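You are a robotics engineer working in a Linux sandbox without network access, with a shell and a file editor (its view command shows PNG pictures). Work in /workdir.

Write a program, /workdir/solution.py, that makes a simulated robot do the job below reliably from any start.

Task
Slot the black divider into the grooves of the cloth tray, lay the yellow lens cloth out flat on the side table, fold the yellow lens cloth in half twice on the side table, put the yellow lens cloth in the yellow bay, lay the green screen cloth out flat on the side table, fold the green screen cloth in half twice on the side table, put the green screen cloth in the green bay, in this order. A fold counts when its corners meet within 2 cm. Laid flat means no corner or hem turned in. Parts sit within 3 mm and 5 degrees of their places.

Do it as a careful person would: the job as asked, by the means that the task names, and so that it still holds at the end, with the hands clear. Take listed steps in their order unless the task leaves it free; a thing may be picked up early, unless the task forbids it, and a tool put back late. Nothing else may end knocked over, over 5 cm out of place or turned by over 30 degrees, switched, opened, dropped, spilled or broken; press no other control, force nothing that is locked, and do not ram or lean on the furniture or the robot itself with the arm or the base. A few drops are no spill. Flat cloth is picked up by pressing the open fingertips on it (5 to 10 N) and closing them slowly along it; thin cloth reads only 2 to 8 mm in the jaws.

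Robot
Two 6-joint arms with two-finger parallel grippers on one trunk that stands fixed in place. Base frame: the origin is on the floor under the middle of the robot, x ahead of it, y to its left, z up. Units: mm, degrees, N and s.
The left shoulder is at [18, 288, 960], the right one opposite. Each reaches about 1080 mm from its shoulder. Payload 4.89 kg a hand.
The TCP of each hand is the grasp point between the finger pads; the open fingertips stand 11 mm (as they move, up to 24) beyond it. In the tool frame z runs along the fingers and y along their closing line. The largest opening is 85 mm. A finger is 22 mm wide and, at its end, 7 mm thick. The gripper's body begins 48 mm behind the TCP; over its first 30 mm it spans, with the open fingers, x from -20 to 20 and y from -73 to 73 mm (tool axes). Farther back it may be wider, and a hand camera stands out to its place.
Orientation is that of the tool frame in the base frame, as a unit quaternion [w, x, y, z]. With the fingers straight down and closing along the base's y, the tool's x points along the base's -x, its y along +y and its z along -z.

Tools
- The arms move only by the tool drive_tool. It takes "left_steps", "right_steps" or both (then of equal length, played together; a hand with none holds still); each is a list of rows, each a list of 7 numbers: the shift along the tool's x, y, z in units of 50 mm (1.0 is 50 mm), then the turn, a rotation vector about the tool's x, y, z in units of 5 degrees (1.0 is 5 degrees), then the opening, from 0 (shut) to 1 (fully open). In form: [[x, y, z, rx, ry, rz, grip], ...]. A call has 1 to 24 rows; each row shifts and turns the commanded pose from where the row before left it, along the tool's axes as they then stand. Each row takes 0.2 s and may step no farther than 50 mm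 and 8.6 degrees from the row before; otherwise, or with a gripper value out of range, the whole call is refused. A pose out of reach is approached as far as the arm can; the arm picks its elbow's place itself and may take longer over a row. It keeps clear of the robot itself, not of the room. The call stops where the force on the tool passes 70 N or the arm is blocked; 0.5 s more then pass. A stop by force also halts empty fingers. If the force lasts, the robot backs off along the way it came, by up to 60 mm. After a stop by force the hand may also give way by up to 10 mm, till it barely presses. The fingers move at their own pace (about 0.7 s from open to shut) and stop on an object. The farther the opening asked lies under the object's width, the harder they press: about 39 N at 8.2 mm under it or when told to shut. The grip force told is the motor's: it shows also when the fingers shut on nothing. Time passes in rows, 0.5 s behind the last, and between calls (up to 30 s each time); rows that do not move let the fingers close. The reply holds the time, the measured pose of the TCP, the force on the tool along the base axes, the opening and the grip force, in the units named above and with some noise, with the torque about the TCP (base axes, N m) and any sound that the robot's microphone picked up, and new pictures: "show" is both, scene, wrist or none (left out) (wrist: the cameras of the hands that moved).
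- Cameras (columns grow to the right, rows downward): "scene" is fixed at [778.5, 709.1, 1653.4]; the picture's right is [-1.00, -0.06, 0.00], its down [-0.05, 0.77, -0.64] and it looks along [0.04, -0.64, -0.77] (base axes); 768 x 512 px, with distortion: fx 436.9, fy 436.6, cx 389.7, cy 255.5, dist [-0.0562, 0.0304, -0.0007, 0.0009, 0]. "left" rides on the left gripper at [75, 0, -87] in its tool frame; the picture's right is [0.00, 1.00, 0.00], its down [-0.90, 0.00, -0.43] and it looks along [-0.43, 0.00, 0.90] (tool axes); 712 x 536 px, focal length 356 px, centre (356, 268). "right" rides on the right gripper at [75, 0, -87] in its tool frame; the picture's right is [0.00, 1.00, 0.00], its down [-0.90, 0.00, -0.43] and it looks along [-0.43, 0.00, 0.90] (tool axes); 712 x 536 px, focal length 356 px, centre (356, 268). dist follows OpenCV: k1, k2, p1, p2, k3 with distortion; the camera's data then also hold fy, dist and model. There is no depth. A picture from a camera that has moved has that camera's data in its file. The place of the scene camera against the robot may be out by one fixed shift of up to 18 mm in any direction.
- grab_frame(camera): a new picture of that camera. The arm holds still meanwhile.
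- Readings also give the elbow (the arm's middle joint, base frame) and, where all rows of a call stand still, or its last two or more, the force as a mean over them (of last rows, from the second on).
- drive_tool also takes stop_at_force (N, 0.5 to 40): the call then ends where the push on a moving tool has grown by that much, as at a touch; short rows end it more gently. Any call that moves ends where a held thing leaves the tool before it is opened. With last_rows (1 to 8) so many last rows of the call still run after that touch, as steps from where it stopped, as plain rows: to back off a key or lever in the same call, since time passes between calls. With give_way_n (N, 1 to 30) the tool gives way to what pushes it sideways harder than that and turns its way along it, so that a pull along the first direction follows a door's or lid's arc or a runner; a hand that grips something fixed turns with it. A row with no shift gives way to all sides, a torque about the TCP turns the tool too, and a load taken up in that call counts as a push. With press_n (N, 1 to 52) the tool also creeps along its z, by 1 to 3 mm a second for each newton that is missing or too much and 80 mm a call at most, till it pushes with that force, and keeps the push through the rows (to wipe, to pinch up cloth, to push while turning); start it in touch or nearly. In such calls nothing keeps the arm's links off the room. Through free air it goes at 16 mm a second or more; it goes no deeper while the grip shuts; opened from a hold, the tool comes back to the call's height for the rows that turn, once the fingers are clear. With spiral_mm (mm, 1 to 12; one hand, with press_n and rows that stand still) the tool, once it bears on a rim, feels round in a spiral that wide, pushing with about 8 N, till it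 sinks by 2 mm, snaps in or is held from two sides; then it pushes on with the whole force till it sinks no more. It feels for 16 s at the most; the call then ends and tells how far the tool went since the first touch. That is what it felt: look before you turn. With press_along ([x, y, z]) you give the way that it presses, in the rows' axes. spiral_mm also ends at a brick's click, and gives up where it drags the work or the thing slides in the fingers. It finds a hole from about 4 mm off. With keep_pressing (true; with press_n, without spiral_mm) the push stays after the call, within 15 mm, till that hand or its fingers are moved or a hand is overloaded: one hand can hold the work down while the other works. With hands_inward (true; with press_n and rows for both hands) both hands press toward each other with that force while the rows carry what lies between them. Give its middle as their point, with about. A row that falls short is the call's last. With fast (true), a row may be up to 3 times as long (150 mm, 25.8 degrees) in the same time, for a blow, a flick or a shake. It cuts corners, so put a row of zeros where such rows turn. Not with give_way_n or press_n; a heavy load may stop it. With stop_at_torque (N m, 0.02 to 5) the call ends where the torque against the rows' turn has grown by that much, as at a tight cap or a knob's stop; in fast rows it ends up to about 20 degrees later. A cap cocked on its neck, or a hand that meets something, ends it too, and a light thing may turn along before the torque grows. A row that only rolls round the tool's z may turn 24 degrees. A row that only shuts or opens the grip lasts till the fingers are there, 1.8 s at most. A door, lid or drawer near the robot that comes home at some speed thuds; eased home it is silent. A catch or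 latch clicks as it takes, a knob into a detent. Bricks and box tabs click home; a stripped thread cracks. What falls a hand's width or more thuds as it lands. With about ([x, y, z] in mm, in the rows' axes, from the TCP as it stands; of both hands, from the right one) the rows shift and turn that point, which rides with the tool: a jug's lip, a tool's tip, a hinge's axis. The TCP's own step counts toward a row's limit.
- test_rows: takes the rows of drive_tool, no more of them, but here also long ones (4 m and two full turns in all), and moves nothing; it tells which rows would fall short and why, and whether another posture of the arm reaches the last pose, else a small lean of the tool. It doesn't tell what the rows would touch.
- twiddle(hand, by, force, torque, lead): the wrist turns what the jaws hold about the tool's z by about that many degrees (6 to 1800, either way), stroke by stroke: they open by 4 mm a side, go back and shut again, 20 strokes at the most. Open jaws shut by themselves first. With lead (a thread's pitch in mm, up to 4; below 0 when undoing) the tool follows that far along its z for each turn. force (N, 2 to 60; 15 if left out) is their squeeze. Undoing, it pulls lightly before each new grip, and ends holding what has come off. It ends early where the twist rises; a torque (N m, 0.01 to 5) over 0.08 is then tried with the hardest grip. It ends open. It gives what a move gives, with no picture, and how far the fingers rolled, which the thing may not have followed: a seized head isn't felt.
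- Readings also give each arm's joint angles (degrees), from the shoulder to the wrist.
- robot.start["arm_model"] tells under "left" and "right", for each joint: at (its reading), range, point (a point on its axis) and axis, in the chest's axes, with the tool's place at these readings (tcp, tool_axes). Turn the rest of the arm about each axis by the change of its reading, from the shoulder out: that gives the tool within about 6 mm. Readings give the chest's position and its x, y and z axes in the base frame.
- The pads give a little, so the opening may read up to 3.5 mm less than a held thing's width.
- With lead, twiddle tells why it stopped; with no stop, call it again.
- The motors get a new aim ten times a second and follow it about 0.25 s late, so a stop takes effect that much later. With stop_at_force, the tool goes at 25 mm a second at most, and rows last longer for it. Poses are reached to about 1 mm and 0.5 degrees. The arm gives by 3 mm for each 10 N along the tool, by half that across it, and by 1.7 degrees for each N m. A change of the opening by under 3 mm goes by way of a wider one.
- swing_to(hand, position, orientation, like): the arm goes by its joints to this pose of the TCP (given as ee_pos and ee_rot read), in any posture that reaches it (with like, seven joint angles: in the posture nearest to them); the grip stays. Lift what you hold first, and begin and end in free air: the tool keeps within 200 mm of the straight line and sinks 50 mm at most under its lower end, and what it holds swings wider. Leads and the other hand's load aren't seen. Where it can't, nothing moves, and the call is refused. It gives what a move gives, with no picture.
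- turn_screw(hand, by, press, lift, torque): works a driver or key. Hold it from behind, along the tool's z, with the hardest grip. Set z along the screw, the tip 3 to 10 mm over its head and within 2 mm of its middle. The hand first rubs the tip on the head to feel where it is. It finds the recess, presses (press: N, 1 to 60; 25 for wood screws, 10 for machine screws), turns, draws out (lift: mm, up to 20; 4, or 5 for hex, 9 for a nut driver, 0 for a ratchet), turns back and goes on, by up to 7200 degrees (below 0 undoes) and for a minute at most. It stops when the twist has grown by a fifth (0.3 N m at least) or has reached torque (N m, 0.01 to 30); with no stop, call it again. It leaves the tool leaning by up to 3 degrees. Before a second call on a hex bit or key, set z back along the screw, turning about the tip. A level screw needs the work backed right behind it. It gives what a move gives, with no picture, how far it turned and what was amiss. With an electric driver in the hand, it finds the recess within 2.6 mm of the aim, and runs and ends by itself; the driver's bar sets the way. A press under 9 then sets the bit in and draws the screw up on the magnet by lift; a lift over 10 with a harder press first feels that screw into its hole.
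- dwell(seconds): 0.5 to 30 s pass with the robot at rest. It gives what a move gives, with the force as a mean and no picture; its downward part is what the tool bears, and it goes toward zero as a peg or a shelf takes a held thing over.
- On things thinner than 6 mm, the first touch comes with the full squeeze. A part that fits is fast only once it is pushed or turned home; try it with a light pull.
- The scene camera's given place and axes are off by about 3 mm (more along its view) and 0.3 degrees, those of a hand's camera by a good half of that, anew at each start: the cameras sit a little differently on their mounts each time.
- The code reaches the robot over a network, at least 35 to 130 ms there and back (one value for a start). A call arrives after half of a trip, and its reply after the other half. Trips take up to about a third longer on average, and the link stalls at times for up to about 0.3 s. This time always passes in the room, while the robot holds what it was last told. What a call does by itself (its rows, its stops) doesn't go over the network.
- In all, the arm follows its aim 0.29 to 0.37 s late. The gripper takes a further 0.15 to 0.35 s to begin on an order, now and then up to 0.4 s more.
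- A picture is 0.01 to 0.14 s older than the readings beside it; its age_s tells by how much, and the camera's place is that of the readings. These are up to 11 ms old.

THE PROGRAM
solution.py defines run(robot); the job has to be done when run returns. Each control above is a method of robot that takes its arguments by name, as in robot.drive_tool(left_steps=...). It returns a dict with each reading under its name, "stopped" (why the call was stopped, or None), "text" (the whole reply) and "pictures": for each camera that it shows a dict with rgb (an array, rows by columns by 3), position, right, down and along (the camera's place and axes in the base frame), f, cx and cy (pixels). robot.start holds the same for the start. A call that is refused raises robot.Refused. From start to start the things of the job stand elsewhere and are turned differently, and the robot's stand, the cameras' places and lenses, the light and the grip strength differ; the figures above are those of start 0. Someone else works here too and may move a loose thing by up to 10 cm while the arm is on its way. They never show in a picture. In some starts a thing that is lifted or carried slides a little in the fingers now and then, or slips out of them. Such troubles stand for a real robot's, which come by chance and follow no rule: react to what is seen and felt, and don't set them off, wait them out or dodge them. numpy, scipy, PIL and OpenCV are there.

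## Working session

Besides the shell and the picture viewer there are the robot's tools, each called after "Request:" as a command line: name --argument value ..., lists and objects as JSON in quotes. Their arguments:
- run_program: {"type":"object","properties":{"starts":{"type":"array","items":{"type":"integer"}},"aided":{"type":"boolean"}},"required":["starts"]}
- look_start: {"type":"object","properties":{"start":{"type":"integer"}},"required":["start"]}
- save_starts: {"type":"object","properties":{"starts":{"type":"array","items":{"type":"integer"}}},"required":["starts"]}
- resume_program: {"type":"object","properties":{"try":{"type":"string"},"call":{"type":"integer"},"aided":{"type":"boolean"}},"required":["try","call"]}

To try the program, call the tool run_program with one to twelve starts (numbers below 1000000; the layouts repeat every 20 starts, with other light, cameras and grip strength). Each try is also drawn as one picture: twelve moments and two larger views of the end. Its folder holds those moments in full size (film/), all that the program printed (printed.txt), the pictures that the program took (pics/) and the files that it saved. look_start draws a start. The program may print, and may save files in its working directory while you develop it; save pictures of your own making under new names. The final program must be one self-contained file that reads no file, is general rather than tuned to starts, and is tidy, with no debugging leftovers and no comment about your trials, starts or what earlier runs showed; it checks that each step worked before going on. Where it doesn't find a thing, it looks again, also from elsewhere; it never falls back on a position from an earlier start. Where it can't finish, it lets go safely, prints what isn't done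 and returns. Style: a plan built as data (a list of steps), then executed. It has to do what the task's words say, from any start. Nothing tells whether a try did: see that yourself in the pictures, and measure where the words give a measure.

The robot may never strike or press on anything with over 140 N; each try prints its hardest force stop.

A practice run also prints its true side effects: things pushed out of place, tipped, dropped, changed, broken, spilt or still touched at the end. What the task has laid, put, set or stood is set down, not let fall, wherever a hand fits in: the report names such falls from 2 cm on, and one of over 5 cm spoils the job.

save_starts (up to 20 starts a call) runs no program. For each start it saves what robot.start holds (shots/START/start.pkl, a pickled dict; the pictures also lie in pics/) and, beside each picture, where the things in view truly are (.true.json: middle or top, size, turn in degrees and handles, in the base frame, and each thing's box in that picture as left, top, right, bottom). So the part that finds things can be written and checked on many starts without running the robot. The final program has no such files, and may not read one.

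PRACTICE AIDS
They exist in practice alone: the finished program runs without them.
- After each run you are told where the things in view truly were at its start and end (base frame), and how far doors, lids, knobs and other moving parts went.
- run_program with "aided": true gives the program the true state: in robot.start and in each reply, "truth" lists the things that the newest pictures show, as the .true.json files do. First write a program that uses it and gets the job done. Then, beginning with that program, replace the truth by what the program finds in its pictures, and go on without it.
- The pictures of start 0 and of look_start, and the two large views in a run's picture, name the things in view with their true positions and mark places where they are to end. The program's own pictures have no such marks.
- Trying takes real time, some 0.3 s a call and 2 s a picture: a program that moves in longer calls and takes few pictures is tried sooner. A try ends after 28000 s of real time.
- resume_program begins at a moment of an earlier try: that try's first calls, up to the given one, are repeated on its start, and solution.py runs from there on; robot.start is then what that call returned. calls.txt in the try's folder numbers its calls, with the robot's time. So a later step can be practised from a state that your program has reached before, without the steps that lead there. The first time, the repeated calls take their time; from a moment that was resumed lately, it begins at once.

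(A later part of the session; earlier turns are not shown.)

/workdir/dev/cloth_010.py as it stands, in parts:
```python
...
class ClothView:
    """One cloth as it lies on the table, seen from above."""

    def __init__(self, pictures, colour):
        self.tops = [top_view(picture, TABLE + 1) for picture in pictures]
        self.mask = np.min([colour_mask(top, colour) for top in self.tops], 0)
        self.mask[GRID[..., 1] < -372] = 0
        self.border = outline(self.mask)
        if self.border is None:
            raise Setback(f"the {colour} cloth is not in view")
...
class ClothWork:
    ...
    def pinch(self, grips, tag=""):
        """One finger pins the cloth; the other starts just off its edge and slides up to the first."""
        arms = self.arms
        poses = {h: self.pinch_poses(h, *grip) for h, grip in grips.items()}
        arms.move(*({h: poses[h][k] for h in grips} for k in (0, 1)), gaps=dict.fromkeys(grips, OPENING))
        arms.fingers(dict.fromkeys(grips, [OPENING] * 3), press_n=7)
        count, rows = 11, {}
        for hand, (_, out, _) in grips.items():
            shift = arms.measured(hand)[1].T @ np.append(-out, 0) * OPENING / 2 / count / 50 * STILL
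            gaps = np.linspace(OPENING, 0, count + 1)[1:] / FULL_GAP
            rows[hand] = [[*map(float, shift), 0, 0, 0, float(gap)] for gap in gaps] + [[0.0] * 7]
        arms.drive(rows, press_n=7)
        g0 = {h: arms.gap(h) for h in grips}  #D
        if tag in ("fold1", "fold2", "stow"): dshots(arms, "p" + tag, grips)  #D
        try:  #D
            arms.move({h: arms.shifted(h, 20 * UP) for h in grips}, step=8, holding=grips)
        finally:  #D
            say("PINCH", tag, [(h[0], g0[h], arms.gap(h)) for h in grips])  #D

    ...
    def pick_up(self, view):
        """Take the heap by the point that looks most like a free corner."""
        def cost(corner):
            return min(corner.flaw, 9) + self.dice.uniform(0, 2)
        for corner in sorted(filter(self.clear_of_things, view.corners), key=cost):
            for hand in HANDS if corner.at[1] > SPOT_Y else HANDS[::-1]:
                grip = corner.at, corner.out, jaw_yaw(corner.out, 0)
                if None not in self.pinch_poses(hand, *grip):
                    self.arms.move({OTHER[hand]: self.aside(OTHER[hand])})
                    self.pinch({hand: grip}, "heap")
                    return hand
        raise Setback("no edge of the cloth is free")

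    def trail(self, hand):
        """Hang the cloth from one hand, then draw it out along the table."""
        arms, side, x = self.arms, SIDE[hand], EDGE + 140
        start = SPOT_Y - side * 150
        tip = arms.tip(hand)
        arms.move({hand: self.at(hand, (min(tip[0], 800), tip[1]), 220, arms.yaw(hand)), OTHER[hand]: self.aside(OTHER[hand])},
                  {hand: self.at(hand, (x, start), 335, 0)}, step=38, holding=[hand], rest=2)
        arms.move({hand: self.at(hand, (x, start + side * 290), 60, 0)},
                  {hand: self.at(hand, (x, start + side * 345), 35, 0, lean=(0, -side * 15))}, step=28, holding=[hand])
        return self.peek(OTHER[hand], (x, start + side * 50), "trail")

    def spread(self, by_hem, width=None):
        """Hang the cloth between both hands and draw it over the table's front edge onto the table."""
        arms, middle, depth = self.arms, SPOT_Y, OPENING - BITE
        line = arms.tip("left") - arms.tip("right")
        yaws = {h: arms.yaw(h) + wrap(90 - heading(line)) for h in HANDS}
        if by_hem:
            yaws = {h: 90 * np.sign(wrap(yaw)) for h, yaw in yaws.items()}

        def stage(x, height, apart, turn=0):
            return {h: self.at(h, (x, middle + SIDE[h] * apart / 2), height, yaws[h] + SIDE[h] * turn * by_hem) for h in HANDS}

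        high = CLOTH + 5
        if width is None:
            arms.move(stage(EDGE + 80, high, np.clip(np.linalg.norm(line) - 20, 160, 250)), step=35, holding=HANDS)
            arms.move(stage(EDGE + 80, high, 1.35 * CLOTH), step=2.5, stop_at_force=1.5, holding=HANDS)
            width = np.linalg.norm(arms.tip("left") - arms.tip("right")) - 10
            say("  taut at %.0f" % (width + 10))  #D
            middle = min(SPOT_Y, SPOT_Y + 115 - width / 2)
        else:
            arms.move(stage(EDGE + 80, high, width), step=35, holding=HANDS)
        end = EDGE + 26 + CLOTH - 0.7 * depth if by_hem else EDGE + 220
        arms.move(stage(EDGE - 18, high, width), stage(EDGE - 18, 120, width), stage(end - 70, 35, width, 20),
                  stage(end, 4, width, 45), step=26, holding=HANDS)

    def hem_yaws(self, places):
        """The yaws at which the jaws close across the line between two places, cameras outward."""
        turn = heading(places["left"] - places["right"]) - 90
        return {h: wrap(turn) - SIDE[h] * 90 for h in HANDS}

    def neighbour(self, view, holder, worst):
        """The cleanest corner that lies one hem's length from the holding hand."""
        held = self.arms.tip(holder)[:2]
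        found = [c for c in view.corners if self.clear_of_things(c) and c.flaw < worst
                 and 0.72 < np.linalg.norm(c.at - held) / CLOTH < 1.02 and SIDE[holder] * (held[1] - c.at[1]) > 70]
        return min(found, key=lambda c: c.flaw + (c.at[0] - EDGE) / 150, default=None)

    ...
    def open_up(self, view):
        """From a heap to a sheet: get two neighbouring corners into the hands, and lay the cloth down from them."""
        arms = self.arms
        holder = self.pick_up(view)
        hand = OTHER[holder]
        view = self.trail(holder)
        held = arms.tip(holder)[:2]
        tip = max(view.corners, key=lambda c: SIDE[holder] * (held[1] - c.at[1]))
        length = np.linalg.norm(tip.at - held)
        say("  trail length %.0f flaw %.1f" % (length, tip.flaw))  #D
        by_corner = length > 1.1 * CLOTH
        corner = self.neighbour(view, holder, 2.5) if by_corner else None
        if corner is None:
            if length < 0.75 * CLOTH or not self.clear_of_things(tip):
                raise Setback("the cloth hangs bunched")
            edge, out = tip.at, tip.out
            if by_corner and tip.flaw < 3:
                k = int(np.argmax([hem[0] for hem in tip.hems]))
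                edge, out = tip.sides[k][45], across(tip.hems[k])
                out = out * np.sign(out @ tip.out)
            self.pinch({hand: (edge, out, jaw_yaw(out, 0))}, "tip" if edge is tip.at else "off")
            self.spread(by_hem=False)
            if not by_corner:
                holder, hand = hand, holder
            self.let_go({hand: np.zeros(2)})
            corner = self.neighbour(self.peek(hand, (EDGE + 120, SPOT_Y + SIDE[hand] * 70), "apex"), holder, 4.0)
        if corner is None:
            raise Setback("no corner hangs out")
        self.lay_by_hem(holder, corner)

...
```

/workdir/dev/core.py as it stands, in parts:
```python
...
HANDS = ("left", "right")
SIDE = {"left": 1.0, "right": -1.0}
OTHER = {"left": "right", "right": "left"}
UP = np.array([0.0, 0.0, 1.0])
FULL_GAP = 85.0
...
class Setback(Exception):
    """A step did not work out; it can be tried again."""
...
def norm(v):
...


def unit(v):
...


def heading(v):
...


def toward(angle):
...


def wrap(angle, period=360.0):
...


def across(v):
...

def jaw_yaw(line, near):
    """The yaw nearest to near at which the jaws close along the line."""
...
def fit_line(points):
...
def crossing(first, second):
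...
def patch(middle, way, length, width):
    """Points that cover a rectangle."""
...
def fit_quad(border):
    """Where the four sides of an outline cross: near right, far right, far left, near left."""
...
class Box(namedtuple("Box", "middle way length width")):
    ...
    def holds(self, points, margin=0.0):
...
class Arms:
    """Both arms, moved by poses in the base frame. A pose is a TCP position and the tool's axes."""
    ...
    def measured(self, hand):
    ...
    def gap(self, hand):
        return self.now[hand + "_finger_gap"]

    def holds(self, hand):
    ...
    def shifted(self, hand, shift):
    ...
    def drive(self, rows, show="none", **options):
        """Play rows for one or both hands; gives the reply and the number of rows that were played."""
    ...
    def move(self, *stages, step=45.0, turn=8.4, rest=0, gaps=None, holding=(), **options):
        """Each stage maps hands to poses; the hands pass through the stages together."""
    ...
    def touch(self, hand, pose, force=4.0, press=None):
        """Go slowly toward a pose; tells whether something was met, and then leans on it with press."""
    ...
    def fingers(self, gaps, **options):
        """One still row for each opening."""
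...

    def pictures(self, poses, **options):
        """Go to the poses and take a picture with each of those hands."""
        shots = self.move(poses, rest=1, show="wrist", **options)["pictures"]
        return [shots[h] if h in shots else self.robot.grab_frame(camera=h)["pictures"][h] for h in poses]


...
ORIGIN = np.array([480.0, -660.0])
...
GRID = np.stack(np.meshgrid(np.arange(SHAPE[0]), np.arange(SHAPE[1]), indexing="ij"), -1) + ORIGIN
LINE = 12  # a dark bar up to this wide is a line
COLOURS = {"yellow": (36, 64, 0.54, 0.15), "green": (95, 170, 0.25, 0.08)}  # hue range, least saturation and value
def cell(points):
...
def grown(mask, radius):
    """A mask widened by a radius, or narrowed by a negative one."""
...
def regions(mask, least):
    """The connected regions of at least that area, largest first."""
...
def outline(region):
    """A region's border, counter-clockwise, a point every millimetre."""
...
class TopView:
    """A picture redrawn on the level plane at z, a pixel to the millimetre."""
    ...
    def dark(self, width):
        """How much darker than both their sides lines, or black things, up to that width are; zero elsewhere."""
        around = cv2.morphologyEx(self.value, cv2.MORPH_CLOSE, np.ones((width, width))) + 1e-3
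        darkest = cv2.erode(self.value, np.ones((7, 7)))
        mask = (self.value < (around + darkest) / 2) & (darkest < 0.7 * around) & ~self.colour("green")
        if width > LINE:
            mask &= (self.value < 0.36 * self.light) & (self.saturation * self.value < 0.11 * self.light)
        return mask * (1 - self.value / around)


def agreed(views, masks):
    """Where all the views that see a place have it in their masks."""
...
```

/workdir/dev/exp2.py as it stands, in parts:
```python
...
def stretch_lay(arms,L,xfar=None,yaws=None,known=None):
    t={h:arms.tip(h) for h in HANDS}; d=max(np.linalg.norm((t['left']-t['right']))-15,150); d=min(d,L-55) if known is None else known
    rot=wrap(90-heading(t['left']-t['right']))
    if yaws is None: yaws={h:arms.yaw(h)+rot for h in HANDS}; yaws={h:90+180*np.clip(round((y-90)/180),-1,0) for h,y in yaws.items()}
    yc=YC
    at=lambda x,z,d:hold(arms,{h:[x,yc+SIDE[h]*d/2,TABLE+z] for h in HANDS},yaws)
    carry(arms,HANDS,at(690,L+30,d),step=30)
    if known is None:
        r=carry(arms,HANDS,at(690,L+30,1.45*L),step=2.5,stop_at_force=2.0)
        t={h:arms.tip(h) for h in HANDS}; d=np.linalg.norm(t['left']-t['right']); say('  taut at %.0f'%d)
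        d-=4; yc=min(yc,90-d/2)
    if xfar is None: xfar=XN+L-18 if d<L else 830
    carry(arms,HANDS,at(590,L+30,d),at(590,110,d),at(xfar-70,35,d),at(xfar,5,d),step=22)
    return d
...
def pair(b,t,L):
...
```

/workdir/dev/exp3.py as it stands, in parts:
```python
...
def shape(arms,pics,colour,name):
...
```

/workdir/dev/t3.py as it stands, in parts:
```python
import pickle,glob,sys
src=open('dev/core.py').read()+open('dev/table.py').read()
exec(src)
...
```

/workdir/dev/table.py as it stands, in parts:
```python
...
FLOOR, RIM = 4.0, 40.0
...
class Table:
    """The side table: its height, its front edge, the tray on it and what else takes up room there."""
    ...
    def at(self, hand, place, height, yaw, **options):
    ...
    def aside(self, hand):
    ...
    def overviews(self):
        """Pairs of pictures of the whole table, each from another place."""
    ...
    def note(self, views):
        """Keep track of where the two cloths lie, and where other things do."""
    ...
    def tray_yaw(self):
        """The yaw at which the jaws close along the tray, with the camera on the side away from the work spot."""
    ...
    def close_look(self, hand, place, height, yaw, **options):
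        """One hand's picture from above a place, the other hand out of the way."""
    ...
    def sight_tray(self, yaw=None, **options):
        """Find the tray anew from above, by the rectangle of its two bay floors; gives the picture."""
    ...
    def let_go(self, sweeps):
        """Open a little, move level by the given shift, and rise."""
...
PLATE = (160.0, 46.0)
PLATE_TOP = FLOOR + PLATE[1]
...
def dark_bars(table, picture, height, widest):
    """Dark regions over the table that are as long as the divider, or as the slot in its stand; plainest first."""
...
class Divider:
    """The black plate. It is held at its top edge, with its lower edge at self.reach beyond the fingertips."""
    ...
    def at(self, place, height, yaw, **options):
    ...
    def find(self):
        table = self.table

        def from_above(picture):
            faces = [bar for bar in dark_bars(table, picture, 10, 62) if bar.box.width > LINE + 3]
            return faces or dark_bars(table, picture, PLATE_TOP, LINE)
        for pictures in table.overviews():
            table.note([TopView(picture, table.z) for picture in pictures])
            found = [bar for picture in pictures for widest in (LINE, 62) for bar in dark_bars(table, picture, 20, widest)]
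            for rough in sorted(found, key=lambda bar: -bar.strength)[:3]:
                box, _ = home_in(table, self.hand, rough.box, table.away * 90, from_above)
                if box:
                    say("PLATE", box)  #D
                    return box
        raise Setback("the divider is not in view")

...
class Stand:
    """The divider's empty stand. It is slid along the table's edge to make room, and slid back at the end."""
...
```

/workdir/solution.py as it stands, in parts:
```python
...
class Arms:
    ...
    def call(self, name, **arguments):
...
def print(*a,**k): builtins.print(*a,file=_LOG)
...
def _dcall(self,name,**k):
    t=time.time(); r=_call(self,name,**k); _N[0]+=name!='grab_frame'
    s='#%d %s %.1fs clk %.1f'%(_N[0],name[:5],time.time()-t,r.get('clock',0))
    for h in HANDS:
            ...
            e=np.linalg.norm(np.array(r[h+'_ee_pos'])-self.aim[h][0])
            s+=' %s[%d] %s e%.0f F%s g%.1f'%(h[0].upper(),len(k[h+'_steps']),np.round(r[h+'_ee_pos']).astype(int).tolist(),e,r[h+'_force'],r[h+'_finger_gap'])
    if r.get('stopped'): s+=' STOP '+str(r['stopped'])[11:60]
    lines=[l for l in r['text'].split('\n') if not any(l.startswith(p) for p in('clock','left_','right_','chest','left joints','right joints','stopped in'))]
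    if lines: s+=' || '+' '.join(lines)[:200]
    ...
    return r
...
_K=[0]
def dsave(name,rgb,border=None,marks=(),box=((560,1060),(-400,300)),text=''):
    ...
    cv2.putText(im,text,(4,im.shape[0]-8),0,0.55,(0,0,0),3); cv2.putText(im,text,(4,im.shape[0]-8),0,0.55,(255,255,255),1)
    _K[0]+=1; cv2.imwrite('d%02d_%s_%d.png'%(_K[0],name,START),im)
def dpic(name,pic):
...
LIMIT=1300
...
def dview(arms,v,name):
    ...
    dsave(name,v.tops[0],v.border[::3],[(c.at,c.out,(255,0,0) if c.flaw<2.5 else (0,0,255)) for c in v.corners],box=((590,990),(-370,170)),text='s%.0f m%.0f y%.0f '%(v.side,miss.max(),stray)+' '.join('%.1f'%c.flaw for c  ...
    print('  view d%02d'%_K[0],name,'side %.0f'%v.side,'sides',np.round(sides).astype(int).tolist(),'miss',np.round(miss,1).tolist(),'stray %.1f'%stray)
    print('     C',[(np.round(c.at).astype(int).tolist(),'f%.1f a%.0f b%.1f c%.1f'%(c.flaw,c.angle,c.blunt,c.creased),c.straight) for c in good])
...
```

View /workdir/dev/g.png

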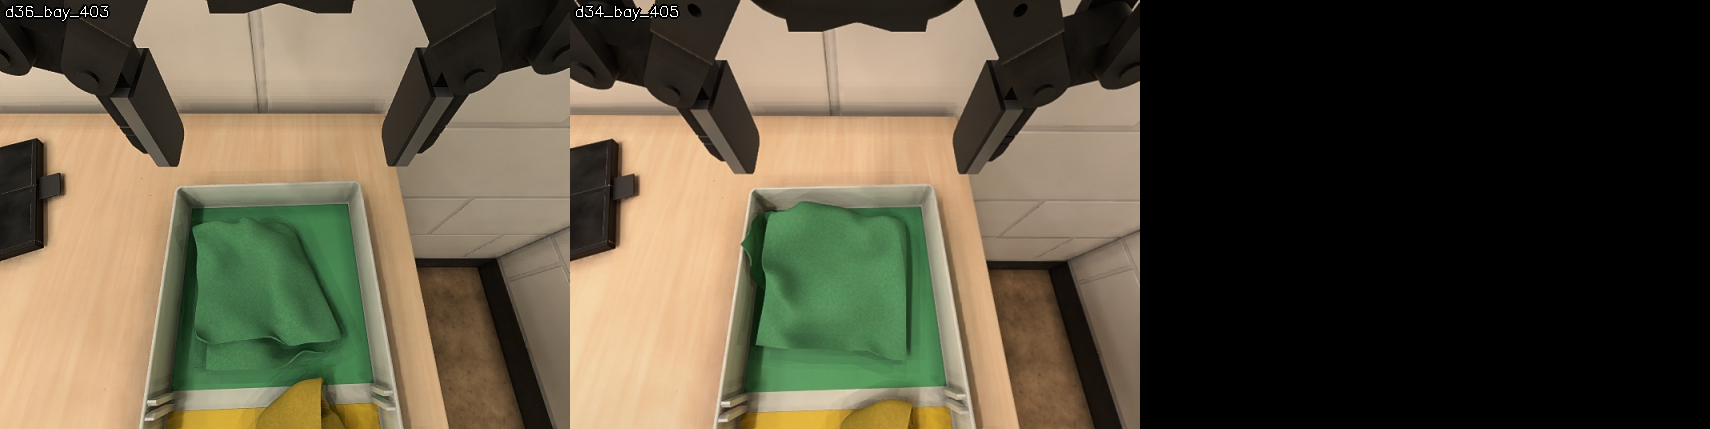

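```bash
cd /workdir; python - <<'EOF'
s=open('dev/core.py').read()
s=s.replace("if width > LINE:","if width > 2 * LINE:")
open('dev/core.py','w').write(s)
s=open('dev/table.py').read()
s=s.replace("for widest in (LINE, 62) for bar","for widest in (2 * LINE, 62) for bar")
s=s.replace("return faces or dark_bars(table, picture, PLATE_TOP, LINE)","return faces or [bar for bar in dark_bars(table, picture, PLATE_TOP, LINE) if bar.box.length > 0.88 * PLATE[0]]")
open('dev/table.py','w').write(s)
EOF
cat > dev/cloth.py <<'EOF'


# ---------------------------------------------------------------- seeing cloth

CLOTH = 243.0


class Corner:
    """A point of a cloth's outline, with how little it looks like one of the four sewn corners."""

    def __init__(self, view, index):
        border = view.border
        self.sides = [np.roll(border, -index, 0), np.roll(border[::-1], index + 1, 0)]
        lines = [fit_line(side[6:32]) for side in self.sides]
        self.hems = [way for _, way in lines]
        self.out = -unit(self.hems[0] + self.hems[1])
        near = np.vstack([side[:12] for side in self.sides])
        self.at = near[np.argmax(near @ self.out)]
        apex = crossing(*lines)
        blunt = min(norm(near - apex).min(), 30.0)
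        if blunt < 5:
            self.at = (apex + self.at) / 2
        angle = np.degrees(np.arccos(np.clip(self.hems[0] @ self.hems[1], -1, 1)))
        straight = min(map(self.straight_run, self.sides))
        self.flaw = (max(abs(angle - 90) - 6, 0) / 8 + max(blunt - 3, 0) / 2 + max(50 - straight, 0) / 20
                     + max(view.creased(patch(self.at - 26 * self.out, self.out, 40, 60), 95) - 1.2, 0))

    @staticmethod
    def straight_run(side):
        for length in range(20, 60, 5):
            run = side[4:length]
            if np.abs((run - run[0]) @ across(unit(run[-1] - run[0]))).max() > 1.5 + 0.018 * length:
                break
        return length - 5


class ClothView:
    """One cloth as it lies on the table, seen from above."""

    def __init__(self, views, region):
        self.region, self.border = region, outline(region)
        self.side = np.sqrt(cv2.contourArea(self.border.astype(np.float32)))
        self.middle = self.border.mean(0)
        self.core = grown(region, -4)
        shades = [np.log(cv2.GaussianBlur(v.rgb.astype(np.float32).sum(2), (0, 0), 1.3) + 20) for v in views]
        seen = [grown(v.seen, -4) for v in views]
        self.creases = 100 * sum(np.hypot(*np.gradient(s)) * ok for s, ok in zip(shades, seen)) / np.maximum(sum(seen), 1)
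        self.corners = [Corner(self, index) for index in self.sharp_points()]
        self.quad = quad = fit_quad(self.border)
        self.lengths = norm(np.roll(quad, -1, 0) - quad)
        self.tips = np.array([self.border[np.argmin(norm(self.border - corner))] for corner in quad])
        self.missing = norm(self.tips - quad)
        self.outs = [unit(unit(quad[k] - quad[k - 1]) + unit(quad[k] - quad[k - 3])) for k in range(4)]
        self.stray = max(abs(cv2.pointPolygonTest(quad.astype(np.float32), tuple(p), True)) for p in self.border[::3])
        self.views = views  #D

    def creased(self, points, percentile):
        creases = self.creases[cell(points)][self.core[cell(points)]]
        return float(np.percentile(creases, percentile)) if len(creases) > 20 else 10.0

    def sharp_points(self):
        a, b = np.roll(self.border, 18, 0) - self.border, np.roll(self.border, -18, 0) - self.border
        angles = np.degrees(np.arctan2(b[:, 0] * a[:, 1] - b[:, 1] * a[:, 0], (a * b).sum(1))) % 360
        found = []
        for index in np.argsort(angles):
            if angles[index] < 145 and all(abs(wrap(index - other, len(angles))) > 22 for other in found):
                found.append(index)
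        return found

    def is_sheet(self):
        """Spread out, though perhaps not to its very corners."""
        return self.side > CLOTH - 16 and self.lengths.min() > CLOTH - 32 and self.missing.max() < 45

    def is_flat(self):
        return self.side > CLOTH - 6.5 and self.lengths.min() > CLOTH - 12 and self.missing.max() < 7.5 and self.stray < 7.5

    def is_folded(self, times):
        """Layers that do not meet make the outline wider than half the cloth."""
        wanted = np.array([CLOTH / 2, CLOTH / times] * 2)
        return bool(np.all((self.lengths < wanted + 7) & (self.lengths > wanted - 15))) and self.stray < 14


# ---------------------------------------------------------------- handling cloth

OPENING, BITE, TILT = 46.0, 9.0, 3.0  # a pinch: the jaws' opening, how far one finger starts off the hem, and their tilt
DEPTH = OPENING - BITE
OVERHANG, SCOOP = 28.0, 52.0  # a packet is clamped where it juts over the table's edge, with the tool leaning so far
Grip = namedtuple("Grip", "edge out yaw")


class Cloth:
    """The work on one cloth. Each check leaves the view that the next piece of work starts from."""

    def __init__(self, table, colour):
        self.table, self.arms, self.colour = table, table.arms, colour
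        self.at = table.at
        self.dice = np.random.default_rng(0)
        self.dice = np.random.default_rng(abs(START))  #D
        self.view = self.empty_bay = None
        self.best, self.mends = 0.0, 0

    def see(self, pictures, height=1.0, colour=None):
        table = self.table
        views = [TopView(picture, table.z + height) for picture in pictures]
        mask = agreed(views, [v.colour(colour or self.colour) for v in views])
        found = regions(mask & ~table.tray.holds(GRID, 3), 2500)
        return ClothView(views, found[0]) if found else None

    def look_at(self, place):
        table = self.table
        poses = {h: self.at(h, (min(place[0], table.edge + 142), place[1] + SIDE[h] * 110), 310, 0) for h in HANDS}
        pictures = self.arms.pictures(poses, gaps=dict.fromkeys(HANDS, FULL_GAP))
        table.note([TopView(picture, table.z) for picture in pictures])
        return self.see(pictures)

    def look(self):
        """The cloth in both hands' cameras; it is searched for if it is not at the work spot."""
        table = self.table
        self.view = self.look_at((table.edge + 142, table.spot))
        if self.view is None:
            self.view = next(filter(None, map(self.see, table.overviews())), None)
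        if self.view and abs(self.view.middle[1] - table.spot) > 150:
            self.view = self.look_at((self.view.middle[0], np.clip(self.view.middle[1], table.spot - 150, table.spot + 150)))
        dview(self, self.view, "look")  #D
        return self.view

    def peek(self, hand, place):
        view = self.see(self.arms.pictures({hand: self.at(hand, place, 230, 0)}, gaps={hand: FULL_GAP}))
        if view is None:
            raise Setback(f"the {self.colour} cloth is not in view")
        dview(self, view, "peek")  #D
        return view

    def is_free(self, edge, out):
        """Whether a finger can come down on the bare table just off this point of the outline."""
        finger = patch(edge + 15 * out, out, 16, 26)
        return finger[:, 0].max() > self.table.edge + 8 and not (
            self.table.taken[cell(finger)].any() or self.table.tray.holds(finger, 14).any())

    # -- single moves

    def pinch_poses(self, hand, grip):
        middle = grip.edge + grip.out * (BITE - OPENING / 2)
        return [self.at(hand, middle, height, grip.yaw, level_jaws=True, lean=-TILT * grip.out) for height in (70, 4)]

    def can_pinch(self, grips):
        return all(self.is_free(grip.edge, grip.out) and None not in self.pinch_poses(h, grip) for h, grip in grips.items())

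    def work_jaws(self, outs, first, last, press):
        """Change the opening while pressing on the table, so that the inner finger stays where it is."""
        rows, count = {}, 11
        for hand, out in outs.items():
            shift = self.arms.measured(hand)[1].T @ np.append(out, 0) * (last - first) / 2 / count / 50
            gaps = np.linspace(first, last, count + 1)[1:] / FULL_GAP
            rows[hand] = [[*map(float, shift), 0, 0, 0, float(gap)] for gap in gaps] + [[0.0] * 6 + [last / FULL_GAP]]
        self.arms.fingers(dict.fromkeys(outs, [first] * 3), press_n=press)
        self.arms.drive(rows, press_n=press)

    def pinch(self, grips):
        """One finger pins the cloth; the other starts just off its edge and slides up to the first."""
        arms, self.view = self.arms, None
        poses = {h: self.pinch_poses(h, grip) for h, grip in grips.items()}
        idle = {h: self.table.aside(h) for h in HANDS if h not in grips and not arms.holds(h)}
        arms.move({**{h: poses[h][0] for h in grips}, **idle}, {h: poses[h][1] for h in grips}, gaps=dict.fromkeys(grips, OPENING))
        self.work_jaws({h: grip.out for h, grip in grips.items()}, OPENING, 0.0, 7)
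        g0 = {h: arms.gap(h) for h in grips}  #D
        try:  #D
            arms.move({h: arms.shifted(h, 20 * UP) for h in grips}, step=8, holding=grips)
        finally:  #D
            say("PINCH", caller(), [(h[0], g0[h], arms.gap(h)) for h in grips])  #D

    def iron(self, grips):
        """A pinch played backward: one finger pins the cloth, the other strokes it out to the hem."""
        arms, self.view, stroke = self.arms, None, 66.0
        poses = {h: [self.at(h, grip.edge, height, grip.yaw, level_jaws=True, lean=IRON_TILT * grip.out) for height in (45, 5)]
                 for h, grip in grips.items()}
        arms.move(*({h: poses[h][k] for h in grips} for k in (0, 1)), gaps=dict.fromkeys(grips, 0.0))
        self.work_jaws({h: grip.out for h, grip in grips.items()}, 0.0, stroke, 6)
        arms.move({h: arms.shifted(h, 60 * UP) for h in grips}, step=25)

    def carry_heap(self, middle, goal):
        """Take a cloth by its middle and let it down at another place."""
        arms, table, self.view = self.arms, self.table, None
        hand = "left" if middle[1] > table.spot + 50 else "right"
        yaw = table.tray_yaw() if table.tray.holds(middle, 10) else 0.0
        arms.move({hand: self.at(hand, middle, 150, yaw), OTHER[hand]: table.aside(OTHER[hand])},
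                  {hand: self.at(hand, middle, 62, yaw)}, gaps={hand: 60.0})
        arms.touch(hand, self.at(hand, middle, -10, yaw), force=5)
        arms.fingers({hand: np.linspace(60, 0, 12)}, press_n=7)
        arms.move({hand: self.at(hand, middle, 290, yaw)}, {hand: self.at(hand, goal, 290, 0)}, step=30, holding=[hand], rest=2)
        arms.move({hand: self.at(hand, goal, 60, 0)}, step=25, holding=[hand])
        arms.touch(hand, self.at(hand, goal, 15, 0))
        table.let_go({hand: np.zeros(2)})

    # -- from a heap to a sheet

    def pick_up(self, view):
        """Take the heap by the point that looks most like a free corner."""
        for corner in sorted(view.corners, key=lambda c: min(c.flaw, 9) + self.dice.uniform(0, 2)):
            for hand in HANDS if corner.at[1] > self.table.spot else HANDS[::-1]:
                grips = {hand: Grip(corner.at, corner.out, jaw_yaw(corner.out, 0))}
                if self.can_pinch(grips):
                    self.pinch(grips)
                    return hand
        self.carry_heap(GRID[view.core].mean(0), (self.table.edge + 130, self.table.spot))
        raise Setback("no edge of the cloth was free")

    def trail(self, hand):
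        """Hang the cloth from one hand, then draw it out along the table."""
        arms, table, side = self.arms, self.table, SIDE[hand]
        x, start, tip = table.edge + 140, table.spot - side * 150, arms.tip(hand)
        arms.move({hand: self.at(hand, (min(tip[0], x + 50), tip[1]), 220, arms.yaw(hand))},
                  {hand: self.at(hand, (x, start), 335, 0)}, step=38, holding=[hand], rest=2)
        arms.move({hand: self.at(hand, (x, start + side * 290), 60, 0)},
                  {hand: self.at(hand, (x, start + side * 345), 35, 0, lean=(0, -side * 15))}, step=28, holding=[hand])
        return self.peek(OTHER[hand], (x, start + side * 50))

    def spread(self, by_hem, width=None):
        """Hang the cloth between both hands and draw it over the table's front edge onto the table."""
        arms, edge, middle = self.arms, self.table.edge, self.table.spot
        line = arms.tip("left") - arms.tip("right")
        yaws = {h: arms.yaw(h) + wrap(90 - heading(line)) for h in HANDS}
        if by_hem:
            yaws = {h: 90 * np.sign(wrap(yaw)) for h, yaw in yaws.items()}

        def stage(x, height, apart, turn=0):
            return {h: self.at(h, (x, middle + SIDE[h] * apart / 2), height, yaws[h] + SIDE[h] * turn * by_hem) for h in HANDS}

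        high = CLOTH + 4
        arms.move(stage(edge + 80, high, width or np.clip(norm(line) - 20, 160, 250)), step=35, holding=HANDS)
        if width is None:
            arms.move(stage(edge + 80, high, 1.35 * CLOTH), step=2.5, stop_at_force=1.5, holding=HANDS)
            width = norm(arms.tip("left") - arms.tip("right")) - 10
            say("  taut at %.0f" % (width + 10))  #D
            middle -= self.table.away * max(width / 2 - 120, 0)
        end = edge + 26 + CLOTH - 0.7 * DEPTH if by_hem else edge + 220
        arms.move(stage(edge - 18, high, width), stage(edge - 18, 120, width), stage(end - 70, 35, width, 20),
                  stage(end, 1 if by_hem else 4, width, 45), step=26, holding=HANDS)

    @staticmethod
    def hem_yaws(places):
        """The yaws at which the jaws close across the line between two places, cameras outward."""
        turn = wrap(heading(places["left"] - places["right"]) - 90)
        return {h: turn - SIDE[h] * 90 for h in HANDS}

    def neighbour(self, view, holder, worst):
        """The cleanest corner that lies one hem's length from the holding hand."""
        held = self.arms.tip(holder)[:2]
        found = [c for c in view.corners if self.is_free(c.at, c.out) and c.flaw < worst
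                 and 0.72 < norm(c.at - held) / CLOTH < 1.02 and SIDE[holder] * (held[1] - c.at[1]) > 70]
        return min(found, key=lambda c: c.flaw + c.at[0] / 150, default=None)

    def lay_down(self, width=None):
        self.spread(True, width)
        self.table.let_go({h: 50 * toward(SIDE[h] * 45) for h in HANDS})

    def open_up(self, view):
        """Get two neighbouring corners into the hands, and lay the cloth down from them."""
        arms, table = self.arms, self.table
        holder = self.pick_up(view)
        hand, view = OTHER[holder], self.trail(holder)
        held = arms.tip(holder)[:2]
        tip = max(view.corners, key=lambda c: SIDE[holder] * (held[1] - c.at[1]), default=None)
        if tip is None or norm(tip.at - held) < 0.75 * CLOTH:
            raise Setback("the cloth hangs bunched")
        say("  trail length %.0f flaw %.1f" % (norm(tip.at - held), tip.flaw))  #D
        by_corner = norm(tip.at - held) > 1.1 * CLOTH
        corner = self.neighbour(view, holder, 2.5) if by_corner else None
        if corner is None:
            edge, out = tip.at, tip.out
            if by_corner and tip.flaw < 3:
                k = int(np.argmax([hem[0] for hem in tip.hems]))
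                edge, out = tip.sides[k][45], across(tip.hems[k]) * np.sign(across(tip.hems[k]) @ tip.out)
            if not self.is_free(edge, out):
                raise Setback("the cloth's far end is not free")
            self.pinch({hand: Grip(edge, out, jaw_yaw(out, 0))})
            self.spread(by_hem=False)
            if not by_corner:
                holder, hand = hand, holder
            table.let_go({hand: np.zeros(2)})
            corner = self.neighbour(self.peek(hand, (table.edge + 120, table.spot + SIDE[hand] * 70)), holder, 4.0)
        if corner is None:
            raise Setback("no corner hangs out")
        wanted = self.hem_yaws({hand: corner.at, holder: arms.tip(holder)[:2]})[hand]
        self.pinch({hand: Grip(corner.at, corner.out, jaw_yaw(corner.out, np.clip(wanted, -90, 90)))})
        self.lay_down()

    def hem_ends(self, view):
        """Grips on two corners with one straight hem between them, if the view shows any; the near hem is best."""
        pairs, shortest = [], 160 if view.side > 180 else CLOTH - 20
        if view.is_sheet() and view.missing[[0, 3]].max() < 22:
            pairs.append((-1.0, [(view.tips[k], view.outs[k]) for k in (0, 3)]))
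        for a, b in itertools.combinations(view.corners, 2):
            length, way = norm(b.at - a.at), unit(b.at - a.at)
            aligned = min(max(hem @ way for hem in a.hems), max(-hem @ way for hem in b.hems))
            if shortest < length < CLOTH + 14 and aligned > 0.9 and max(a.flaw, b.flaw) < (4 if view.side < 222 else 9):
                cost = a.flaw + b.flaw + abs(length - CLOTH) / 8 + 3 * abs(way[0]) + (a.at[0] + b.at[0]) / 70
                pairs.append((cost, [(c.at, c.out) for c in (a, b)]))
        for _, ends in sorted(pairs, key=lambda pair: pair[0]):
            ends = dict(zip(HANDS, sorted(ends, key=lambda end: -end[0][1])))
            yaws = self.hem_yaws({h: edge for h, (edge, _) in ends.items()})
            grips = {h: Grip(edge, out, jaw_yaw(out, yaws[h])) for h, (edge, out) in ends.items()}
            if abs(yaws["left"] + 90) < 65 and self.can_pinch(grips):
                return grips
        return None

    def corner_grips(self, view, corners, inside=(0, 0, 0, 0)):
        """Grips at corners of a sheet: the left hand for the left ones, the camera outward."""
        hands, yaws = ("right", "right", "left", "left"), (135, 45, -45, -135)
        return {hands[k]: Grip(view.quad[k] - inside[k] * view.outs[k], view.outs[k], jaw_yaw(view.outs[k], yaws[k])) for k in corners}

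    def make_room(self):
        """Move the other cloth back toward the tray if it reaches into the work spot."""
        table = self.table
        other = next(colour for colour in COLOURS if colour != self.colour)
        for pictures in itertools.islice(table.overviews(), 1):
            view = self.see(pictures, colour=other)
            if view and (table.away * (view.border[:, 1] - table.spot)).max() > -150:
                say("NOTE room")  #D
                self.carry_heap(GRID[view.core].mean(0), table.tray.middle + (-30, table.away * 165))

    def lay_out(self):
        """One round toward a flat cloth: fetch it, open it up, lay it anew by a hem, or stroke out its corners."""
        table, view = self.table, self.view or self.look()
        best, mends, self.best, self.mends = self.best, self.mends, 0.0, 0
        if view is None:
            self.carry_heap(self.find_in_tray(), (table.edge + 130, table.spot))
            return
        curled = [k for k in range(4) if view.missing[k] > 6]
        if view.is_sheet() and view.side > CLOTH - 11 and curled and mends % 3 < IRONS:
            say("NOTE iron", curled)  #D
            self.best, self.mends = best, mends + 1
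            self.iron(self.corner_grips(view, curled, np.minimum(2 * view.missing + 24, 60)))
            return
        hopeful = view.side > best + 5 or view.is_sheet() and mends < 15
        grips = self.hem_ends(view) if hopeful else None
        if grips:
            say("NOTE relay")  #D
            self.best, self.mends = max(best, view.side), mends + 3 - mends % 3
            self.pinch(grips)
            self.lay_down(norm(self.arms.tip("left") - self.arms.tip("right")) + 2)
        else:
            if table.cloths[~grown(view.region, 10) & ~table.tray.holds(GRID, 10) & (abs(GRID[..., 1] - table.spot) < 150)].sum() > 600:
                self.make_room()
                view = self.look() or view
            self.open_up(view)

    def lies_flat(self):
        """Flat, clear of other things and square enough to the table to be folded there."""
        view = self.look()
        return bool(view and view.is_flat() and view.quad[:, 0].min() > self.table.edge + 3
                    and abs(unit(view.quad[1] - view.quad[0])[1]) < 0.26 and self.can_pinch(self.corner_grips(view, (1, 2)))
                    and self.is_free(view.quad[[2, 3]].mean(0), np.array([0.0, 1.0])))

    # -- folding

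    def arch(self, starts, ends, peak, last, angles):
        """Carry the held edge along part of a half ellipse; starts and ends give each hand's place and yaw."""
        stages = []
        for angle in np.radians(angles):
            share, height = (1 - np.cos(angle)) / 2, last + (peak - last) * np.sin(angle)
            stages.append({h: self.at(h, p + share * (ends[h][0] - p), height, yaw + share * wrap(ends[h][1] - yaw))
                           for h, (p, yaw) in starts.items()})
        return stages

    def slid(self, picture, tip, out):
        """How far a corner of the lower layer has moved from where its tip was."""
        points = GRID[grown(TopView(picture, self.table.z + 1).colour(self.colour), -1) & (norm(GRID - tip) < 50)]
        if len(points) < 200:
            return np.zeros(2)
        shift = points[points @ out > (points @ out).max() - 2].mean(0) + 2.5 * out - tip
        say("  slid", np.round(shift, 1))  #D
        return shift if 4 < norm(shift) < 45 else np.zeros(2)

    def fold_toward(self):
        """Both hands bring the far corners onto the near ones."""
        arms, view = self.arms, self.view
        near = self.corner_grips(view, (3, 0), [DEPTH] * 4)
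        self.pinch(self.corner_grips(view, (2, 1)))
        starts = {h: (arms.tip(h)[:2], arms.yaw(h)) for h in HANDS}
        ends = {h: (grip.edge, grip.yaw) for h, grip in near.items()}
        *stages, last = self.arch(starts, ends, 80, 7, np.arange(24, 145, 20))
        pictures = arms.pictures(last, *stages, step=18, holding=HANDS)
        shifts = [self.slid(picture, view.tips[k], view.outs[k]) for picture, k in zip(pictures, (3, 0))]
        ends = {h: (ends[h][0] + (shift[0], np.mean(shifts, 0)[1]), ends[h][1]) for h, shift in zip(HANDS, shifts)}
        arms.move(*self.arch(starts, ends, 80, 7, (162, 180)), step=12, holding=HANDS)
        dshots(arms, "f1", HANDS)  #D
        self.table.let_go({h: 50 * grip.out for h, grip in near.items()})

    def fold_across(self):
        """One hand takes both layers at the middle of the left end and lays them on the right end."""
        arms, quad, hand = self.arms, self.view.quad, "left"
        edge, goal = quad[[2, 3]].mean(0), quad[[0, 1]].mean(0)
        out = unit(edge - goal)
        yaw = jaw_yaw(out, 0)
        self.pinch({hand: Grip(edge, out, yaw)})
        if arms.gap(hand) < 4.0:
            raise Setback("only one layer is in the jaws")
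        arms.move(*self.arch({hand: (arms.tip(hand)[:2], yaw)}, {hand: (goal + DEPTH * out, yaw)}, 72, 10, np.arange(20, 181, 20)),
                  step=18, holding=[hand])
        dshots(arms, "f2", [hand])  #D
        self.table.let_go({hand: -50 * out})

    def inspect(self, times):
        """A close look at the folded cloth."""
        table = self.table
        place = np.array([table.edge + 100, table.spot - 60 * (times - 1)])
        for higher in (0, 60):
            self.view = self.see([table.close_look("right" if times == 2 else "left", place, 160 + higher, 0)], 3.5 * times)
            if self.view is None or norm(self.view.middle + (15, 0) - place) < 45:
                break
            place = self.view.middle + (15, 0)
        dview(self, self.view, "half" if times == 1 else "quarter")  #D
        return self.view

    def is_folded(self, times):
        return bool(self.inspect(times)) and self.view.is_folded(times)

    # -- stowing

    def push_to_edge(self, view):
        """Slide the packet a little over the table's front edge; gives the y of its middle there."""
        arms, table, hand = self.arms, self.table, self.table.tray_hand
        near, far = view.quad[[0, 3]].mean(0), view.quad[[1, 2]].mean(0)
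        goal = table.edge - OVERHANG + CLOTH / 2 - 2
        if far[0] > goal + 4:
            arms.move(*({hand: self.at(hand, far + (24, 0), height, 0)} for height in (60, 2)), gaps={hand: 56.0})
            arms.fingers({hand: [56.0] * 2}, press_n=3)
            arms.move({hand: arms.shifted(hand, (goal + 11 - arms.tip(hand)[0], 0, 0))}, step=8, press_n=3)
            arms.move({hand: arms.shifted(hand, (6, 0, 40))}, step=20)
        return self.peek(hand, (table.edge + 45, near[1])).quad[[0, 3], 1].mean()

    def stow(self):
        """Clamp all the packet's layers at the table's edge and lay it in its bay, lower edge first."""
        arms, table, hand, view, self.view = self.arms, self.table, self.table.tray_hand, self.view, None
        picture = table.sight_tray()
        self.empty_bay = self.empty_bay or picture
        place, yaw, lean = np.array([table.edge + 2, self.push_to_edge(view)]), table.away * 90, (SCOOP, 0)
        back = toward(90 + SCOOP)
        arms.move(*({hand: self.at(hand, place + (d * back[0], 0), 5 + d * back[1], yaw, lean=lean)} for d in (110, 50, 0)),
                  gaps={hand: 72.0})
        arms.fingers({hand: [50.0, 30.0, 12.0, 0.0]})
        say("PINCH stow", [("r", 0, arms.gap(hand))])  #D
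        if arms.gap(hand) < 2.8:
            arms.move({hand: arms.shifted(hand, (60 * back[0], 0, 60 * back[1]))}, gaps={hand: 72.0}, step=15)
            raise Setback("the packet is not in the jaws with all its layers")
        arms.move({hand: self.at(hand, place + (10, 0), 50, yaw, lean=lean)},
                  {hand: self.at(hand, place + (40, 0), 165, yaw, lean=(30, 0))}, step=20, holding=[hand])
        bay = table.bay(self.colour)
        way = across(bay.way) * np.sign(across(bay.way)[1]) * table.away
        end = bay.middle + way * (CLOTH / 4 - OVERHANG - 9)

        def over(short, height):
            return {hand: self.at(hand, end - short * way, height, jaw_yaw(way, 0), lean=-15 * way)}
        arms.move(over(-130, 175), over(20, 175), step=35, holding=[hand], rest=2)
        dshots(arms, "hang", [hand])  #D
        reply = arms.move(over(52, 112), over(34, 70), over(13, 36), over(0, FLOOR + 9), step=12, holding=[hand], stop_at_force=5)
        if reply["stopped"] and table.height(hand) > FLOOR + 20:
            arms.move({hand: arms.shifted(hand, 100 * UP)}, step=25)
            raise Setback("the hand met the tray")
        dshots(arms, "down", [hand])  #D
        arms.fingers({hand: 20.0})
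        arms.move(over(-12, 24), over(-24, 60), over(-30, 110), step=12)

    def in_tray(self):
        """Where the cloth shows in or on the tray: it is of another shade than the floor of its own bay."""
        table = self.table
        picture = table.sight_tray()
        dbay(self, picture)  #D
        return True

    def find_in_tray(self):
        return self.table.bay(self.colour).middle

    def is_stowed(self):
        return self.in_tray() and self.look_at((self.table.edge + 142, self.table.spot)) is None
EOF
cat > dev/main.py <<'EOF'


# ---------------------------------------------------------------- the plan

TIME_LIMIT = 4000.0
Step = namedtuple("Step", "what act done tries needs_last", defaults=(False,))


def plan(table):
    """The steps of the job, and those that tidy up whether or not the job got done."""
    divider = Divider(table)
    stand = Stand(table, divider)
    job = [Step("find the table and the tray", table.survey, lambda: table.felt, 3),
           Step("slot the divider into the tray", divider.slot, divider.seated, 8),
           Step("slide the divider's stand out of the way", stand.park, stand.is_parked, 4)]
    for colour in ("yellow", "green"):
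        cloth = Cloth(table, colour)
        job += [Step(f"lay the {colour} cloth out flat", cloth.lay_out, cloth.lies_flat, 70),
                Step(f"fold the {colour} cloth in half", cloth.fold_toward, partial(cloth.is_folded, 1), 10, True),
                Step(f"fold the {colour} cloth in half again", cloth.fold_across, partial(cloth.is_folded, 2), 10, True),
                Step(f"put the {colour} cloth in the {colour} bay", cloth.stow, cloth.is_stowed, 6, True)]
    tidying = [Step("slide the divider's stand back", stand.put_back, stand.is_back, 4),
               Step("take the hands clear", table.withdraw, table.hands_clear, 2)]
    return job, tidying


def carry_out(steps, table, deadline):
    """Do and check each step; after a failure go back to the last step whose result still holds. Gives what is left."""
    def guarded(call):
        try:
            return call()
        except (Setback, table.arms.robot.Refused) as trouble:
            say("SETBACK", trouble)  #D
            if call != table.free_hands:
                guarded(table.free_hands)
            return False

    index, tries = 0, Counter()
    while index < len(steps) and tries[index] < steps[index].tries and table.arms.now["clock"] < deadline:
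        if dtime(deadline): break  #D
        say("STEP", steps[index].what, tries[index], "clk %.0f" % table.arms.now["clock"])  #D
        tries[index] += 1
        guarded(steps[index].act)
        if guarded(steps[index].done):
            index += 1
            continue
        while steps[index].needs_last and not guarded(steps[index - 1].done):
            index -= 1
    return steps[index:]


def run(robot):
    table = Table(Arms(robot))
    job, tidying = plan(table)
    job = dplan(job, table)  #D
    left = carry_out(job, table, TIME_LIMIT)
    if table.felt:
        left += [rest for step in tidying for rest in carry_out([step], table, np.inf)]
    say("END", len(left), "clk %.0f real %.0f" % (table.arms.now["clock"], time.time() - _T0))  #D
    print("Not done: " + "; ".join(step.what for step in left) if left else "All steps are done and checked.")
EOF
cat > dev/dbg.py <<'EOF'


import os, time, sys, pickle, builtins, traceback
START=int(os.getcwd().split('start')[-1].split('_')[0]) if 'start' in os.getcwd() else -1
_LOG=open('log.txt','a',buffering=1) if START>=0 else sys.stdout
def say(*a): builtins.print(*a,file=_LOG)
def caller(): return sys._getframe(2).f_code.co_name
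_T0=time.time(); _N=[0]; _K=[0]
def dcall(arms,r,rows):
    _N[0]+=1
    s='#%d t%.0f clk %.1f'%(_N[0],time.time()-_T0,r.get('clock',0))
    for h in rows:
        e=np.linalg.norm(np.array(r[h+'_ee_pos'])-arms.aim[h][0])
        s+=' %s[%d] %s e%.0f F%s g%.1f'%(h[0].upper(),len(rows[h]),np.round(r[h+'_ee_pos']).astype(int).tolist(),e,r[h+'_force'],r[h+'_finger_gap'])
    if r.get('stopped'): s+=' STOP '+str(r['stopped'])[:70]
    lines=[l for l in r['text'].split('\n') if not any(l.startswith(p) for p in('clock','left_','right_','chest','left joints','right joints','stopped in'))]
    if lines: s+=' || '+' '.join(lines)[:200]
    say(s)
def dpic(name,pic):
    _K[0]+=1; cv2.imwrite('d%02d_%s_%d.jpg'%(_K[0],name,START),pic['rgb'][::-1,::-1,::-1],[1,92])
def dshots(arms,name,cams):
    if SHOTS:
        for c in cams: dpic(name+c[0],arms.robot.grab_frame(camera=c)['pictures'][c])
def dtruth(arms,key,grab=False):
    t=arms.now.get('truth')
    if t is not None and grab: t=arms.robot.grab_frame(camera='scene').get('truth')
    for o in t or []:
        if key in o['name']: say('   T',o['name'],o.get('centre'),o.get('yaw'),o.get('tilt'),o.get('foot_top_z'))
def dview(cloth,v,name):
    if v is None: say('  view none',name); return
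    good=sorted(v.corners,key=lambda c:c.flaw)[:4]
    im=np.ascontiguousarray(v.views[0].rgb[:,:,::-1]).copy(); _K[0]+=1
    px=lambda p:(int(round(p[1]-ORIGIN[1])),int(round(p[0]-ORIGIN[0])))
    if name in('look','peek'):
        for p in v.border[::12]: cv2.circle(im,px(p),0,(0,0,255),-1)
        for c in v.corners:
            cv2.line(im,px(c.at+c.out*5),px(c.at+c.out*18),(255,0,0) if c.flaw<2.5 else (0,0,255),1)
        (x0,x1),(y0,y1)=(570,970),(-370,170)
    else:
        for p in v.quad: cv2.circle(im,px(p),1,(0,0,255),-1)
        (x0,x1),(y0,y1)=(580,800),(-220,110)
    im=im[int(x0-ORIGIN[0]):int(x1-ORIGIN[0]),int(y0-ORIGIN[1]):int(y1-ORIGIN[1])][::-1,::-1].copy()
    cr=np.percentile(v.creases[grown(v.region,-6)],[95,99.5]) if grown(v.region,-6).any() else (0,0)
    text='s%.0f m%.0f y%.0f c%.1f '%(v.side,v.missing.max(),v.stray,cr[1])+' '.join('%.0f'%l for l in v.lengths)
    cv2.putText(im,text,(4,im.shape[0]-8),0,0.45,(0,0,0),3); cv2.putText(im,text,(4,im.shape[0]-8),0,0.45,(255,255,255),1)
    cv2.imwrite('d%02d_%s_%d.png'%(_K[0],name,START),im)
    say('  view d%02d'%_K[0],name,'side %.0f'%v.side,'sides',np.round(v.lengths).astype(int).tolist(),'miss',np.round(v.missing,1).tolist(),'stray %.1f crease %.1f %.1f'%(v.stray,*cr),'mid',np.round(v.middle).tolist(),'flaws',[round(c.flaw,1) for c in good])
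    if name!='peek' and (name!='look' or v.side>225):
        pickle.dump(dict(colour=cloth.colour,z=cloth.table.z,pictures=_LAST[:]),open('v%02d_%s.pkl'%(_K[0],name),'wb'))
_LAST=[]
_pictures=Arms.pictures
def _dpictures(self,*a,**k):
    r=_pictures(self,*a,**k); _LAST[:]=r; return r
Arms.pictures=_dpictures
def dbay(cloth,picture):
    dpic('bay',picture)
    pickle.dump(dict(colour=cloth.colour,z=cloth.table.z,tray=tuple(cloth.table.tray),before=cloth.empty_bay,after=picture),open('v%02d_bay.pkl'%_K[0],'wb'))
def dtime(deadline): return deadline<np.inf and time.time()-_T0>LIMIT
SHOTS=True; LIMIT=3300
def dplan(job,table): return job
EOF
cat > dev/build.py <<'EOF'
import sys,re
parts=['core','table','cloth','main']
src=''.join(open('dev/%s.py'%p).read() for p in parts)
if sys.argv[1]=='final':
    out=[];dedent=None
    for l in src.split('\n'):
        ind=len(l)-len(l.lstrip())
        if l.endswith('#D'):
            if l.strip().startswith('try:'): dedent=ind
            elif l.strip().startswith('finally:'): dedent=None
            continue
        out.append(l[4:] if dedent is not None else l)
    src='\n'.join(out)
else:
    src+=open('dev/dbg.py').read()+''.join(open(f).read() for f in sys.argv[2:])
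compile(src,'solution.py','exec'); open('solution.py','w').write(src); print(len(src.split('\n')),'lines')
EOF
python - <<'EOF'
s=open('/workdir/dev/core.py').read()
s=s.replace('''    def pictures(self, poses, **options):
        """Go to the poses and take a picture with each of those hands."""
        shots = self.move(poses, rest=1, show="wrist", **options)["pictures"]''','''    def pictures(self, poses, *by_way_of, **options):
        """Go to the poses and take a picture with each of those hands."""
        shots = self.move(*by_way_of, poses, rest=1, show="wrist", **options)["pictures"]''')
open('/workdir/dev/core.py','w').write(s)
EOF
cat > dev/x13.py <<'EOF'
# divider and stand only; practice drops on most starts
IRONS=2; IRON_TILT=2.0; LIMIT=900
def dplan(job,table):
    k=START%100
    if k>=2:
        d=job[1].act.__self__; ins=d.insert; first=[True]
        def insert():
            if first[0]:
                first[0]=False; arms=table.arms; p=arms.tip('right')[:2]; share=[0.15,0.3,0.45,0.6,0.75,0.85,0.22,0.38,0.1,0.95][(k-2)%10]
                arms.move({'right':table.at('right',p+share*(table.tray.middle-p),95+share*70,arms.yaw('right'))})
                arms.fingers({'right':[12,12,12]}); dtruth(arms,'black divider',True); raise Setback('practice drop')
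            ins()
        d.insert=insert
    return job[:3]
EOF
python dev/build.py dev dev/x13.py; python -m pyflakes solution.py 2>&1 | head
```

```text
1442 lines
python3.13: No module named pyflakes
```

```bash
cd /workdir; cat > dev/lint.py <<'EOF'
import dis,builtins,types,re,sys
src=open('solution.py').read(); code=compile(src,'solution.py','exec'); g={}
exec(code,g)
used=set(); attrs=set()
def walk(c):
    for i in dis.get_instructions(c):
        if i.opname in('LOAD_GLOBAL','LOAD_NAME'):
            used.add(i.argval)
            if i.opname=='LOAD_GLOBAL' and i.argval not in g and not hasattr(builtins,i.argval): print('undefined',i.argval,c.co_name)
        if i.opname in('LOAD_ATTR','LOAD_METHOD'): attrs.add(i.argval)
    for k in c.co_consts:
        if isinstance(k,types.CodeType): walk(k)
walk(code)
print('unused',[n for n in g if n not in used and n not in('run','__builtins__','__doc__')])
for n,c in g.items():
    if isinstance(c,type) and c.__module__=='builtins':
        print(end=''.join('unused method %s.%s\n'%(n,m) for m,f in vars(c).items() if isinstance(f,(types.FunctionType,staticmethod)) and m not in attrs and not m.startswith('_')))
print('longest line',max(map(len,src.split('\n'))))
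EOF
python dev/lint.py
```

```text
unused ['traceback']
longest line 258
```

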